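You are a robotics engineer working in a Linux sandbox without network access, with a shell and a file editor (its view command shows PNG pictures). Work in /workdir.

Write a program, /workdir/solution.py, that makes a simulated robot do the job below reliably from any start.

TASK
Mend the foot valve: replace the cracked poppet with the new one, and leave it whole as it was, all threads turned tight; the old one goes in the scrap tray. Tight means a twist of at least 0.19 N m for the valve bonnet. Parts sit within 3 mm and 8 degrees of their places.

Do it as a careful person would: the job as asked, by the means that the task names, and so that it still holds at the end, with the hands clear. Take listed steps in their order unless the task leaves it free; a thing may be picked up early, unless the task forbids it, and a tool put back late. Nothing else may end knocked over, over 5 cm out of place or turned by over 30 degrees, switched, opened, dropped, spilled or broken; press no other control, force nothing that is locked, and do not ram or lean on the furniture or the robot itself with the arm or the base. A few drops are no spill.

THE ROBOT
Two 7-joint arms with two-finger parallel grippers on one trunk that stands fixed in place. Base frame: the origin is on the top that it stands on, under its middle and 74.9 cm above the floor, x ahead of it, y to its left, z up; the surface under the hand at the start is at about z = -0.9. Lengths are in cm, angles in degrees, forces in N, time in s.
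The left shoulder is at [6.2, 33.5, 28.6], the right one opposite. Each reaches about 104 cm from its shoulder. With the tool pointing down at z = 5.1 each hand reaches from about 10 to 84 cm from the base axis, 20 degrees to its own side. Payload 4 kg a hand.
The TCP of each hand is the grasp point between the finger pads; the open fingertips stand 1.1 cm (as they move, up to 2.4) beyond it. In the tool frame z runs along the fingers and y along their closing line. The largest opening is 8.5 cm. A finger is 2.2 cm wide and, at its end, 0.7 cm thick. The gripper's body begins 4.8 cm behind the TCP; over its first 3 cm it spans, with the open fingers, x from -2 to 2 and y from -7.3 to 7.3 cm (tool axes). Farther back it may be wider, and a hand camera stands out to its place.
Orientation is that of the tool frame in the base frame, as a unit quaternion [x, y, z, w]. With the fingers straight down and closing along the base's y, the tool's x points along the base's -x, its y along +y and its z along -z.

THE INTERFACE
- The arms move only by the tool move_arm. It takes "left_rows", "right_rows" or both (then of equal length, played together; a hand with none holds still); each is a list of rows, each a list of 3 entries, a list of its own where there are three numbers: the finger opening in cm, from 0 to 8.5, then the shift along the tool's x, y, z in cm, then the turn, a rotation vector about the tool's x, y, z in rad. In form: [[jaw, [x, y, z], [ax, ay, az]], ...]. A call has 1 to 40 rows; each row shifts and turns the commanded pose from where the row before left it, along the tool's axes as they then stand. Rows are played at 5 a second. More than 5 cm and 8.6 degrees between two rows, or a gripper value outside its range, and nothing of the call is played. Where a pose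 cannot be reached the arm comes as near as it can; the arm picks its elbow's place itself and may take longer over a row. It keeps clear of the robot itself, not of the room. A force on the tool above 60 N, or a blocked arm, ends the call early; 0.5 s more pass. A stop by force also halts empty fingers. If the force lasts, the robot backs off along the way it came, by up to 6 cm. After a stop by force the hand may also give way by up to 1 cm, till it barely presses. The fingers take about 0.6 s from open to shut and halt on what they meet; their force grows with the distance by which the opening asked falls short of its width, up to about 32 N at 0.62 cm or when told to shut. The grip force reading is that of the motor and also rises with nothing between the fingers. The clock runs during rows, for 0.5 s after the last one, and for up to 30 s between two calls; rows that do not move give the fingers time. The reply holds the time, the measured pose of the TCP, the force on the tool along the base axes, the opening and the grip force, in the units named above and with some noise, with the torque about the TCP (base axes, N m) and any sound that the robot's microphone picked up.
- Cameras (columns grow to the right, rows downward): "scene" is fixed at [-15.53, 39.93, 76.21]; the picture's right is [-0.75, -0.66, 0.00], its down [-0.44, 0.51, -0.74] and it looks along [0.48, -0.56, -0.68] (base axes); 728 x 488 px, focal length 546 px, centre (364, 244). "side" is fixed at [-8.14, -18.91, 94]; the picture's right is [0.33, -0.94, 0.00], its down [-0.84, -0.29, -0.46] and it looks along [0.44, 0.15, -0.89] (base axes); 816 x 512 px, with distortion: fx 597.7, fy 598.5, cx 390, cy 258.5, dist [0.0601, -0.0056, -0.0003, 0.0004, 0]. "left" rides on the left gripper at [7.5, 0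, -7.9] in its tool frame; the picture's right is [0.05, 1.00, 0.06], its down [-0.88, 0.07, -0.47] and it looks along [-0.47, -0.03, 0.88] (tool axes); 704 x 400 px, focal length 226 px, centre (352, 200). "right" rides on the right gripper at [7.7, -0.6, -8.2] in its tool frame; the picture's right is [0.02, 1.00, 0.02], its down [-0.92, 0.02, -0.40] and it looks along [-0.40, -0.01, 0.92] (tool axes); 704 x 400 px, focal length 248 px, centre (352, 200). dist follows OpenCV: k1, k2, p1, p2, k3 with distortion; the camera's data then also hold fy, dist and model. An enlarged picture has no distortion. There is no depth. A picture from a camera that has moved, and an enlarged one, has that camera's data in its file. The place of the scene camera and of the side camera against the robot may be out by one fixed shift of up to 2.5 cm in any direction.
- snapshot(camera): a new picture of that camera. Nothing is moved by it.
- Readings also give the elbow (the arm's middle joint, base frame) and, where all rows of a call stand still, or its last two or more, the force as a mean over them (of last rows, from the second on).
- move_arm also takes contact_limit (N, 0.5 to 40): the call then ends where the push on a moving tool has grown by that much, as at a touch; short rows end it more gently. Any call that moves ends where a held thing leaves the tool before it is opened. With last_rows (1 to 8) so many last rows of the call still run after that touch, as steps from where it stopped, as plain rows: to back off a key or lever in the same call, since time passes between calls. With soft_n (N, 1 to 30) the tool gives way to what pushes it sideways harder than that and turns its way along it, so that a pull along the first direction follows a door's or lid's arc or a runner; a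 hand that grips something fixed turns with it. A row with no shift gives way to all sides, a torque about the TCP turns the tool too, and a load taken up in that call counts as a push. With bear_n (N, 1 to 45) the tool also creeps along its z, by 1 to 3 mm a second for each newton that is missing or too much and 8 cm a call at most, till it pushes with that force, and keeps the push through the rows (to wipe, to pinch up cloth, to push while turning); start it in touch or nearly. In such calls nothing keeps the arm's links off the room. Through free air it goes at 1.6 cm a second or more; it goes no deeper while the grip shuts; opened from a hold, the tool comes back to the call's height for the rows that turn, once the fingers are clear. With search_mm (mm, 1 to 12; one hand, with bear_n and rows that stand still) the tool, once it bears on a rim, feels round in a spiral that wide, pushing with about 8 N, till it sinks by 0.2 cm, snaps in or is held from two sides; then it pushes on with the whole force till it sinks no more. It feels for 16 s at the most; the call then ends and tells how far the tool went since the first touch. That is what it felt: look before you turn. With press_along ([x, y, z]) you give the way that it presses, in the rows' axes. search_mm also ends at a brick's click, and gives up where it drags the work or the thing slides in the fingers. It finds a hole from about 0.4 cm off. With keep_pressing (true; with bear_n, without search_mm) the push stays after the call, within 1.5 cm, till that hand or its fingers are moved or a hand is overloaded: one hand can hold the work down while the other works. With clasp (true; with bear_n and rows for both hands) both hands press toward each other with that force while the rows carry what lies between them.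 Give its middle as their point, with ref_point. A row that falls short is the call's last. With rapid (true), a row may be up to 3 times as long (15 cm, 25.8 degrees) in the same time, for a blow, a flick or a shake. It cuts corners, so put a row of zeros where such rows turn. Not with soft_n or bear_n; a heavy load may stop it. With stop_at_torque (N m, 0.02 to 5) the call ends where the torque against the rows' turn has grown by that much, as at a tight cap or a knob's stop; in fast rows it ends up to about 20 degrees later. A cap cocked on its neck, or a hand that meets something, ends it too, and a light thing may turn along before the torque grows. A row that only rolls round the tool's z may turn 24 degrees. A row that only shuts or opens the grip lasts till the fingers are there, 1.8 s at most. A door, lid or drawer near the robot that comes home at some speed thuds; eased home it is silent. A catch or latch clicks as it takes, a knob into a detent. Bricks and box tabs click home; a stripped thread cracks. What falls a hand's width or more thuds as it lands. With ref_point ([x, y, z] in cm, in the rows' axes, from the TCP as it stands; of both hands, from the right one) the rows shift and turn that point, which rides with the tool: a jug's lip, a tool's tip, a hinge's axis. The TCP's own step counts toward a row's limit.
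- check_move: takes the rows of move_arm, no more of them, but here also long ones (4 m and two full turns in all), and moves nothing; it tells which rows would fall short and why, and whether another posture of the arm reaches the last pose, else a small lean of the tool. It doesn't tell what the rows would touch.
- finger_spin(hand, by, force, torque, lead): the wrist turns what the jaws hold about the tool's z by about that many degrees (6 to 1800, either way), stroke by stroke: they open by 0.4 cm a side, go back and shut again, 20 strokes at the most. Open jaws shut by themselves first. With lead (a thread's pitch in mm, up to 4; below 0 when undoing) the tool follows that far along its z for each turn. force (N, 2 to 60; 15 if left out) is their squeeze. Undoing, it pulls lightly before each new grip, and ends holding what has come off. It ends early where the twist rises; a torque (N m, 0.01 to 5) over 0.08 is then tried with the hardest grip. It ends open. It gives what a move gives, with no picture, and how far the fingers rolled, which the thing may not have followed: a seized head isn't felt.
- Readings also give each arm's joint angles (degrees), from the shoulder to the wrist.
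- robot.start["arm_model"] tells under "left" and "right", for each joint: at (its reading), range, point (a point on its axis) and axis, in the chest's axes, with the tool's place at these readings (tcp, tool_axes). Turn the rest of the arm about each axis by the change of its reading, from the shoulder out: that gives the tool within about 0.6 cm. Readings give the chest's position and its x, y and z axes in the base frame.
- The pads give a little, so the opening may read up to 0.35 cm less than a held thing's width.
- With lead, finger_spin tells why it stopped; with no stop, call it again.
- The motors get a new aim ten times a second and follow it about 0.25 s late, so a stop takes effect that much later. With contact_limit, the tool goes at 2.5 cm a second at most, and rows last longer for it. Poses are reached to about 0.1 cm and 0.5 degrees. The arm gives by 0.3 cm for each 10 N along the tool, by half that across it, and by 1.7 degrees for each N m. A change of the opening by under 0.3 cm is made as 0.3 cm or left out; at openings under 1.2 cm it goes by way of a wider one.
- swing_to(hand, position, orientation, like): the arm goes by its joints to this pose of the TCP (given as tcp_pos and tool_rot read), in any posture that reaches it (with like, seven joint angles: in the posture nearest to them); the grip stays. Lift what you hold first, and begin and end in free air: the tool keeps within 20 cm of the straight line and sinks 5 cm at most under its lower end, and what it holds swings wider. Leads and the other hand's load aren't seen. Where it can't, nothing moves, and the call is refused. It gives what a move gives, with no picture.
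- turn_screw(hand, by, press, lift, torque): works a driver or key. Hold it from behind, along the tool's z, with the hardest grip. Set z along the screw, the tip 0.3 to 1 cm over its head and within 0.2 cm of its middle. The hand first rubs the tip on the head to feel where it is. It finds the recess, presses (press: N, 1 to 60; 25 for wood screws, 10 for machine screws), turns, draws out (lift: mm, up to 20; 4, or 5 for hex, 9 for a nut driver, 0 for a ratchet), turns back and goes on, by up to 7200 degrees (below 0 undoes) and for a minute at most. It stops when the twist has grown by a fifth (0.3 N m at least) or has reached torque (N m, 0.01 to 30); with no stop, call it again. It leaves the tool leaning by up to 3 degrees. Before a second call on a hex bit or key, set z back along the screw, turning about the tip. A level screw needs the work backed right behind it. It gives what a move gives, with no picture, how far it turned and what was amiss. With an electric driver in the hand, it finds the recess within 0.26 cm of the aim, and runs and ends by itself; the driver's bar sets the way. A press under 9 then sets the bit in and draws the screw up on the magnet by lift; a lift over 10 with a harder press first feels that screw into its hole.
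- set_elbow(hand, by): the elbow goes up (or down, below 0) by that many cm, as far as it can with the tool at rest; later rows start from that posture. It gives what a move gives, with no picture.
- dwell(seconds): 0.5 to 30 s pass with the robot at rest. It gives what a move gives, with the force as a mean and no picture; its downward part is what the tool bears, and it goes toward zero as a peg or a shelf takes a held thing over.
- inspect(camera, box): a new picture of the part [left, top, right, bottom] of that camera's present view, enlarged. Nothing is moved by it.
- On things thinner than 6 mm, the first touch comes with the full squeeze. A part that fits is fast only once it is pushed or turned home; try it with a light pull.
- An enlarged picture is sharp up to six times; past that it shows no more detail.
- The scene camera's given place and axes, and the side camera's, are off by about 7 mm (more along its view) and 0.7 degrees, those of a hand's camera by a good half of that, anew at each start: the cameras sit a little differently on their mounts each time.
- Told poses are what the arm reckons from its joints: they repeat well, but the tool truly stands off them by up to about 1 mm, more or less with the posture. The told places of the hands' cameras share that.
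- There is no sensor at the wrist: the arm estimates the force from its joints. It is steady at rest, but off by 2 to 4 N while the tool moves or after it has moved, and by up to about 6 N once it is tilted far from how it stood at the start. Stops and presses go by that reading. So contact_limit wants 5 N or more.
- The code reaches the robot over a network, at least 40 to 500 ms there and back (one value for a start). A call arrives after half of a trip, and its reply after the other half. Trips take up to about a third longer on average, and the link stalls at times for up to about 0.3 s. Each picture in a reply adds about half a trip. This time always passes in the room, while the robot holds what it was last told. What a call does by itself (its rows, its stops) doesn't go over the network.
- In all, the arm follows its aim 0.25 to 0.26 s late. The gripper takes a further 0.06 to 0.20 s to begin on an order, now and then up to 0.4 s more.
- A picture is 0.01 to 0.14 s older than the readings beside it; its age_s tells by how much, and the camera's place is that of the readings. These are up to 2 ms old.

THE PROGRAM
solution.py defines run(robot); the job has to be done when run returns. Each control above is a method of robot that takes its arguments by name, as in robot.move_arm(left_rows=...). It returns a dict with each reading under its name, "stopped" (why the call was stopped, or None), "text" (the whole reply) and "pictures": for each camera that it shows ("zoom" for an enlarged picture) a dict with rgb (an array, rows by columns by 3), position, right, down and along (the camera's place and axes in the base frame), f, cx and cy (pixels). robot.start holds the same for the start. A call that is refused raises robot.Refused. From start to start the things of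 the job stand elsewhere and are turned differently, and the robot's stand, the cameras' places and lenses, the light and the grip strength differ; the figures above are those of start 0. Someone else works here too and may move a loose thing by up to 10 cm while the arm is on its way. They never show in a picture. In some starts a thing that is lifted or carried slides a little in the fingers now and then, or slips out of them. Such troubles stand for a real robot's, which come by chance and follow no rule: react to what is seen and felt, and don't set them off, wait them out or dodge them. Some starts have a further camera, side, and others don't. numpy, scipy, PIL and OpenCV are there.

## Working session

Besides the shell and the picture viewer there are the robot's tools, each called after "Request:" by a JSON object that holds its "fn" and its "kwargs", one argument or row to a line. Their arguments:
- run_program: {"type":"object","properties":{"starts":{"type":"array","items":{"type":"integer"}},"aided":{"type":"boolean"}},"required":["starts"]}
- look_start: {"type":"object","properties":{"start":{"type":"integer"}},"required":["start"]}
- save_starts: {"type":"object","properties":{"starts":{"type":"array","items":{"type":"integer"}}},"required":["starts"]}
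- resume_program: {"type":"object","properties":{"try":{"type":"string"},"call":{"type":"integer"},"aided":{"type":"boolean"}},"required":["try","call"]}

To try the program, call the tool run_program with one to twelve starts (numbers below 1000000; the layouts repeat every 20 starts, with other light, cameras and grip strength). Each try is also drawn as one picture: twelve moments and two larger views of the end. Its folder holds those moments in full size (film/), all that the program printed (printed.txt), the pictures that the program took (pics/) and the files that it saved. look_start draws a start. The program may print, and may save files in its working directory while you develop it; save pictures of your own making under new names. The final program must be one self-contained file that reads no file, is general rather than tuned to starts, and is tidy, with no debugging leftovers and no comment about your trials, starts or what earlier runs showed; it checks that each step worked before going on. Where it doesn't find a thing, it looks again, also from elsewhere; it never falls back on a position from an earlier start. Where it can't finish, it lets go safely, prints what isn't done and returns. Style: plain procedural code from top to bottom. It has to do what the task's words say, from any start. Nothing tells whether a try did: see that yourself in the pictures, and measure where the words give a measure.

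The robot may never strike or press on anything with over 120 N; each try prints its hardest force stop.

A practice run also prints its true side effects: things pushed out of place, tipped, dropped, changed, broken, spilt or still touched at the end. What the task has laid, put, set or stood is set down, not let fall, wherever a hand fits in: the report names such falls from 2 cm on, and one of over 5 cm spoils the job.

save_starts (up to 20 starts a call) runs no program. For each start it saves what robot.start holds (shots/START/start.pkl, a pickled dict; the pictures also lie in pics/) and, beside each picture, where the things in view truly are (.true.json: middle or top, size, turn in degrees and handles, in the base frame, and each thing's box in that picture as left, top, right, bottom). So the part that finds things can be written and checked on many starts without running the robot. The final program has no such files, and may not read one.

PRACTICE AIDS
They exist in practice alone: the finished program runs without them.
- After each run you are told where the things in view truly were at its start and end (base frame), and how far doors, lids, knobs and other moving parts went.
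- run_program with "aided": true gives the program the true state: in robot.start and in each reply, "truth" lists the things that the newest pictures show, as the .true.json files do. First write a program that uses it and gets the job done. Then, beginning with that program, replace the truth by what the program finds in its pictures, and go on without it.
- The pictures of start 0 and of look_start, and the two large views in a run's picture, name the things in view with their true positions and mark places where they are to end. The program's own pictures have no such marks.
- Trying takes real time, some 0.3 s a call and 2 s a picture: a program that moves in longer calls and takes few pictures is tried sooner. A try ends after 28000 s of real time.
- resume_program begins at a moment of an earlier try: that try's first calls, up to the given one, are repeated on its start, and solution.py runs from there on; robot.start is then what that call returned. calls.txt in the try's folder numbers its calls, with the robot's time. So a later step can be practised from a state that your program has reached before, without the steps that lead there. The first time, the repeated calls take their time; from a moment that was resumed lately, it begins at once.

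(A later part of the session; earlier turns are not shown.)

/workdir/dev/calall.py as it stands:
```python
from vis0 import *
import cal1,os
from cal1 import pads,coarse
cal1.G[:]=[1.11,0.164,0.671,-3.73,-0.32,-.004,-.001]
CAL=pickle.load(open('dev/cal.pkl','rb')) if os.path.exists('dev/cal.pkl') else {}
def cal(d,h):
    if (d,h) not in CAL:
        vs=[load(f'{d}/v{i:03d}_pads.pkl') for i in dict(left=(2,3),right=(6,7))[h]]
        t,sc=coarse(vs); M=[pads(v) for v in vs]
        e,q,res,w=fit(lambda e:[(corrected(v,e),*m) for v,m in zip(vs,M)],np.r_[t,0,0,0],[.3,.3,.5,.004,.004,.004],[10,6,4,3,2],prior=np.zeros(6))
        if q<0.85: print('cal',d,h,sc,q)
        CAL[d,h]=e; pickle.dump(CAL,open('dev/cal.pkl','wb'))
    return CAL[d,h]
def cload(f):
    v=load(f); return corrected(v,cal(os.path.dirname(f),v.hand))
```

```bash
cd /workdir && cat dev/aided2.py && cat dev/off.py && cat dev/kin.py && cat dev/show.py dev/mont.py
```

```text
def roll(h, deg, lead, **kw):
    n = int(np.ceil(abs(deg) / kw.pop('per', 8)))
    st = play(h, [[S['jaw'][h], [0, 0, lead * deg / 360 / n], [0, 0, float(np.radians(deg / n))]]] * n, **kw); brief(h, 'roll %d' % deg); return st
def arm_for(*pts):
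    return max(SIDE, key=lambda h: min(min(span(h, np.array(p), frame(0)) - 25, 72 - span(h, np.array(p), frame(0))) for p in pts))
def pick(h, name, xy, ztip, width, R, safe, gap=1.6):
    z = ztip + tip(width)
    go(h, [*pose(h)[0][:2], max(safe, pose(h)[0][2])])
    go(h, [*xy, max(safe, z + 4)], R, jaw=width + gap)
    for i in range(3):
        zoom(h, [*xy, ztip - 0.5], 6, 'hover_' + name.replace(' ', '')); ptruth(name)
        t = thing(name)
        if t is None: snap(h); t = thing(name)
        c = np.array(t['centre'][:2])
        if np.linalg.norm(c - xy) < 0.5: xy = c; break
        builtins.print('MOVED', name, S['r']['time_s'], xy, c); print('MOVED', name); xy = c; go(h, [*xy, max(safe, z + 4)], R)
    go(h, [*xy, z + 3], R)
    zoom(h, [*xy, ztip], 3, 'near_' + name.replace(' ', '')); ptruth(name)
    t = thing(name)
    if t is None or np.linalg.norm(np.array(t['centre'][:2]) - xy) > 0.4:
        go(h, [*xy, 25], R, jaw=8.5); snap(h, 'moved'); t = thing(name); builtins.print('MOVED near', name, S['r']['time_s'], xy, t and (t['centre'], t.get('tilt')))
        return pick(h, name, np.array(t['centre'][:2]), ztip, width, R, safe, gap)
    go(h, [*xy, z], R, step=0.5, contact_limit=8)
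    go(h, [*xy, z], R, tag='fix')
    jaws(h, 0); S['ref'] = None; inhand(h, name, 'grip')
    return z
def inhand(h, name, tag, look=True):
    if look: S['truth'] = S['robot'].snapshot(camera=h).get('truth') or []
    t = thing(name); p, R = pose(h)
    if not t: return
    d = R.T @ (np.array(t['centre']) - p); print('   INHAND', name, tag, d.round(2), t.get('tilt'))
    if S['ref'] is None: S['ref'] = d
    elif np.linalg.norm(d - S['ref']) > 0.22 or (t.get('tilt') or 0) > 3:
        builtins.print('SLIDE', name, tag, S['r']['time_s'], (d - S['ref']).round(2), t.get('tilt'), S['r'][h + '_opening']); S['ref'] = d
def held(h, name, tag):
    p, R = pose(h); zoom(h, p + R @ [0, 0, 3.5], 3.5, tag + '_' + name.replace(' ', '')); ptruth(name); inhand(h, name, tag, False)
    if S['r'][h + '_opening'] < 0.5:
        go(h, [*p[:2], 25], jaw=8.5); snap(h, 'lost'); t = thing(name); builtins.print('LOST', t)
        if t: go(h, [*t['centre'][:2], 20]); zoom(h, t['centre'], 6, 'lost_' + name.replace(' ', ''))
        raise Abort
def put(h, name, xy, z, R, clear, width, safe, before=1.0, gap=1.6):
    p = pose(h)[0]
    go(h, p + [0, 0, 3], step=0.5, contact_limit=12)
    go(h, [*p[:2], clear], step=1.5)
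    go(h, [*xy, clear], R, step=2.5)
    held(h, name, 'held')
    go(h, [*xy, z + before], R, step=1.5)
    go(h, [*xy, z + before], R, tag='fix')
    if before > 1: held(h, name, 'over')
    go(h, [*xy, z + 0.3], R, step=0.3, contact_limit=6, tag='in')
    go(h, [*xy, z - 0.5], R, step=0.1, contact_limit=6, tag='touch')
    jaws(h, width + gap)
    go(h, [*xy, pose(h)[0][2] + 4], R, step=1)
    go(h, [*xy, max(safe, pose(h)[0][2])], R)
    zoom(h, [*xy, z - 3], 4, 'put_' + name.replace(' ', '')); ptruth(name)
def run(robot):
    try: job(robot)
    except Abort: pass
def job(robot):
    init(robot)
    t0 = S['truth']; ready(); survey(); S['truth'] = t0 + S['truth']
    if not S['truth']: builtins.print('no truth'); return
    T = {x['name']: x for x in S['truth'] if 'centre' in x}; tray = np.array([x for x in S['truth'] if 'top' in x][0]['top'])
    b = T['valve bonnet']; V = np.array(b['centre'][:2]); top = b['foot_top_z'][1]; s = b['size'][2] / 9.7; z0 = T['leaflet']['foot_top_z'][0]
    h = arm_for([*V, 8]); o = 'left' if h == 'right' else 'right'
    park(o)
    N = np.array(T['new poppet']['centre'][:2])
    obst = [(V, 7.5), (tray[:2], 9), (N, 4), (np.zeros(2), 9), (shoulder(o)[:2], 9)] + ([(np.array(T['poppet block']['centre'][:2]), 5)] if 'poppet block' in T else [])
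    spots = []
    for k in range(4):
        best = None
        for x in range(12, int(T['leaflet']['centre'][0]) - 17):
            for y in range(-40, 40):
                p = np.array([x, y, 2.])
                if not 28 < span(h, p, frame(0)) < 66: continue
                c = min(np.linalg.norm(p[:2] - q) - r for q, r in obst)
                sc = min(c, 5) - 0.1 * np.linalg.norm(p[:2] - V)
                if best is None or sc > best[0]: best = (sc, p[:2])
        spots.append(best[1]); obst.append((best[1], 5 if k == 0 else 1.5))
    print('spots', spots, 'arm', h)
    mid = 0.5 * np.degrees(np.arctan2(V[1], V[0])) if np.linalg.norm(V) < 22 else 0
    if np.linalg.norm(V - shoulder(o)[:2]) < 20: mid = 0.5 * azim(o, np.r_[V, 0])
    R = frame(mid)
    for hd in (-80, 0, 80):
        go(h, [*V, top + 5], frame(mid + hd), jaw=8.5); zoom(h, [*V, top - 2], 4, 'neck')
    go(h, np.r_[V, top + 7] - 7 * R[:, 0], R); zoom(h, [*V, top - 1], 3.5, 'neck')
    go(h, [*V, top + 5], R)
    zb = pick(h, 'valve bonnet', V, top - 2.9 * s, 2.8 * s, frame(mid - 80), top + 4)
    for k in range(12):
        roll(h, -160, 0.2)
        p = pose(h)[0]
        if k >= 3:
            if not go(h, p + [0, 0, 0.9], step=0.15, contact_limit=12, tag='pull'): break
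        jaws(h, 2.8 * s + 1.0)
        roll(h, 160, 0, per=23)
        go(h, [*V, pose(h)[0][2]], frame(mid - 80), tag='fix')
        jaws(h, 0)
    zoom('scene', [*V, top - 6], 7, 'scene'); ptruth('valve bonnet')
    S['ref'] = None; inhand(h, 'valve bonnet', 'free')
    put(h, 'valve bonnet', spots[0], zb - 4.7 * s, R, zb + 7.5, 2.8 * s, top + 3)
    zbt = zb - 4.7 * s
    safe = z0 + 10.3 * s + 4.5
    parts = [('stem guide', 8.9, 0.5, 1.9), ('valve spring', 6.4, 0.7, 2.0), ('spring spacer', 5.5, 0.2, 2.7)]
    for (name, foot, up, w), sp in zip(parts, spots[1:]):
        z = pick(h, name, V, z0 + (foot + up) * s, w * s, R, safe, gap=1.2)
        put(h, name, sp, z - foot * s, R, safe, w * s, safe)
    h2 = h if 26 < span(h, np.r_[tray[:2], 7], R) < 70 else o
    if h2 != h: park(h)
    z = pick(h2, 'cracked poppet', V, z0 + 7.6 * s, 1.1 * s, R, safe)
    put(h2, 'cracked poppet', tray[:2], z - 3.4 * s + 0.4, frame(0), z + 8.5, 1.1 * s, safe)
    go(h2, [*V, z + 3], R); zoom(h2, [*V, z0 + 5], 3.5, 'seat')
    go(h2, [*V, 36], frame(0), jaw=8.5); snap(h2, 'parked'); zoom(h2, [*V, z0], 16, 'parked')
    h3 = h if 26 < span(h, np.r_[N, 7], R) < 70 else o
    if h3 != h2: park(h2)
    zf = T['new poppet']['foot_top_z'][0]
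    RN = frame(np.degrees(np.arctan2(N[1], N[0]))) if np.linalg.norm(N) < 16 else R
    pick(h3, 'new poppet', N, zf + 4.2 * s, 1.1 * s, RN, safe)
    put(h3, 'new poppet', V, z, R, z + 8.5, 1.1 * s, safe, before=2.5)
    if h3 != h: park(h3)
    for (name, foot, up, w), sp in list(zip(parts, spots[1:]))[::-1]:
        z = pick(h, name, sp, z0 + up * s, w * s, R, safe)
        put(h, name, V, z + foot * s, R, safe, w * s, safe, before=(10.3 - foot) * s + 0.5, gap=1.2)
    z = pick(h, 'valve bonnet', spots[0], z0 + 6.8 * s, 2.8 * s, R, safe)
    p = pose(h)[0]
    go(h, [*p[:2], zb + 7], step=1.5); R1 = frame(mid + 80)
    go(h, [*V, zb + 7], R1, step=2.5); go(h, [*V, zb + 7], R1, tag='fix')
    held(h, 'valve bonnet', 'over')
    go(h, [*V, zb + 1.2], R1, step=0.4, contact_limit=8)
    go(h, [*V, zb - 0.3], R1, step=0.1, contact_limit=8)
    zoom('scene', [*V, top - 6], 7, 'scene'); ptruth('valve bonnet')
    for k in range(14):
        S['r'] = robot.finger_spin(hand=h, by=135, force=30, torque=0.3, lead=2); brief(h, 'spin')
        stop = 'twist' in S['r']['text']
        jaws(h, 4.2); go(h, [*V, zb + 0.2], R1)
        if stop: break
    for k in range(3):
        jaws(h, 0); roll(h, 12, 0, per=3); jaws(h, 0, 5); a = S['r'][h + '_moment'][2]; oo = S['r'][h + '_opening']; g = S['r'][h + '_gripper_force']
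        jaws(h, 4.2); jaws(h, 4.2, 5); print('TWIST', a, S['r'][h + '_moment'][2], oo, g); snap(h, 'tw'); ptruth('valve bonnet')
    jaws(h, 5); go(h, [*V, top + 7]); go(h, np.r_[V, top + 7] - 7.7 * R[:, 0], R); zoom(h, [*V, top - 1], 3.5, 'end')
    ptruth('valve bonnet', 'new poppet', 'stem guide', 'valve spring', 'spring spacer')
import sys,os,glob,pickle,time
sys.path.insert(0,'/workdir/dev')
from mont import mont
import calall
for _f in ('p1','p2'):
    if os.path.exists(f'/workdir/dev/{_f}.py'): exec(open(f'/workdir/dev/{_f}.py').read())
def mk(rgb,**k):
    return Record(rgb=rgb,tone=cv2.GaussianBlur(np.log(rgb.astype(np.float32)+25),(0,0),0.8),fields={},**k)
def raw(f):
    v=calall.load(f)
    return mk(v.rgb,pos=v.pos,axes=v.axes,f=v.f,centre=v.centre,tcp=v.tcp,hand=v.tool@FLIP,opening=v.opening,truth=v.truth,file=f,cam=v.hand)
CAL2=pickle.load(open('dev/cal2.pkl','rb')) if os.path.exists('dev/cal2.pkl') else {}
def cal2(d,h):
    if (d,h) not in CAL2:
        CAL2[d,h]=mount_error([raw(f'{d}/v{i:03d}_pads.pkl') for i in dict(left=(2,3),right=(6,7))[h]]); pickle.dump(CAL2,open('dev/cal2.pkl','wb'))
    return CAL2[d,h]
def old(f):
    v=raw(f); v.pos=v.pos+cal2(os.path.dirname(f),v.cam)[0]@v.axes; return v
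NAMES={'bonnet':'valve bonnet','stem guide':'stem guide','spring':'valve spring','spacer':'spring spacer','new poppet':'new poppet','cracked poppet':'cracked poppet'}
def tr(v,name):
    for x in v.truth:
        if x['name']==NAMES.get(name,name) and 'centre' in x: return x
_T={}
def setup(d):
    if d not in _T:
        T={}
        for f in sorted(glob.glob(d+'/v0*_over.pkl')+glob.glob(d+'/v0*_neck.pkl')):
            for x in pickle.load(open(f,'rb'))['truth']:
                if 'centre' in x: T[x['name']]=x
        _T[d]=T
    T=_T[d]; b=T['valve bonnet']; z0=T['leaflet']['foot_top_z'][0]
    job.size=(b['foot_top_z'][1]-z0+b['size'][2])/(14.36+9.7); job.bench=z0; job.valve=np.r_[b['centre'][:2],z0]
    return T
def draw(v,part,pl,scale=1,col=(0,255,0),im=None):
    if im is None: im=cv2.resize(v.rgb,None,fx=scale,fy=scale,interpolation=cv2.INTER_CUBIC)
    P=part_edges(v,part,pl.foot,pl.axis,getattr(pl,'size',job.size),160)[0]
    for u in (project(v,P)+.5)*scale-.5:
        cv2.circle(im,(int(u[0]*16),int(u[1]*16)),16,col,-1,cv2.LINE_AA,4)
    return im
RUNS=[d for d in sorted(glob.glob('runs/00[89]_*')+glob.glob('runs/012_*')) if not d.endswith('start10')]
np.set_printoptions(precision=2,suppress=True,linewidth=200)
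import pickle, numpy as np
from scipy.spatial.transform import Rotation as Rot
from scipy.optimize import least_squares
d=pickle.load(open('shots/0/start.pkl','rb'))
def fk(h,q):
    m=d['arm_model'][h]; R=np.eye(3); t=np.zeros(3)
    for a,p,ax,x in zip(m['at'],m['point'],m['axis'],q):
        r=Rot.from_rotvec(np.array(ax)*np.radians(x-a)).as_matrix(); p=np.array(p)
        t=t+R@(p-r@p); R=R@r
    return R@m['tcp']+t+d['chest position'], R@np.array(m['tool_axes']).T
def down(y): return Rot.from_euler('z',y,degrees=True).as_matrix()@np.diag([-1.,1,-1])
for h,b in (('left',33),('right',-33)):
  for az in (-60,0,60):
    for yaw in (0,30):
        P=np.array([6+40*np.cos(np.radians(az)),b+40*np.sin(np.radians(az)),10])
        def f(q):
            p,R=fk(h,q); return np.r_[p-P,30*Rot.from_matrix(R.T@down(yaw)).as_rotvec(),q[2]]
        q=least_squares(f,[az*(1 if h=='right' else -1),30,0,100,0,50,100]).x
        print(h,az,yaw,q.round(0))
for s in range(20):
    e=pickle.load(open(f'shots/{s}/start.pkl','rb')); print(s,e['left_joint angles'],e['right_joint angles'],e['left_tool_rot'],e['right_tool_rot'])
import sys,pickle
sys.path.insert(0,'/workdir/dev')
from mont import mont
from PIL import Image, ImageDraw
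ims=[]
for f in sys.argv[4:]:
    im=Image.fromarray(pickle.load(open(f,'rb'))['pic']['rgb']); w=int(sys.argv[3]) or im.width
    im=im.resize((w,int(im.height*w/im.width)),Image.LANCZOS)
    ImageDraw.Draw(im).text((2,2),f.replace('runs/','')[:-4],fill=(0,255,255)); ims.append(im)
mont(ims,sys.argv[1],int(sys.argv[2]))
import sys
from PIL import Image, ImageDraw
def mont(files,out,cols=2,w=None,label=True):
    ims=[Image.open(f).convert('RGB') if isinstance(f,str) else (f if isinstance(f,Image.Image) else Image.fromarray(f)) for f in files]
    if w: ims=[i.resize((w,int(i.height*w/i.width)),Image.LANCZOS) for i in ims]
    W=max(i.width for i in ims);H=max(i.height for i in ims)
    m=Image.new('RGB',(W*cols,H*((len(ims)+cols-1)//cols)))
    d=ImageDraw.Draw(m)
    for k,i in enumerate(ims):
        m.paste(i,((k%cols)*W,(k//cols)*H))
        if label and isinstance(files[k],str): d.text(((k%cols)*W+2,(k//cols)*H+2),files[k].replace('runs/','').replace('/pics','').replace('.png',''),fill=(0,255,255))
    m.save(out)
if __name__=='__main__':
    mont(sys.argv[4:],sys.argv[1],int(sys.argv[2]),int(sys.argv[3]) or None)
```

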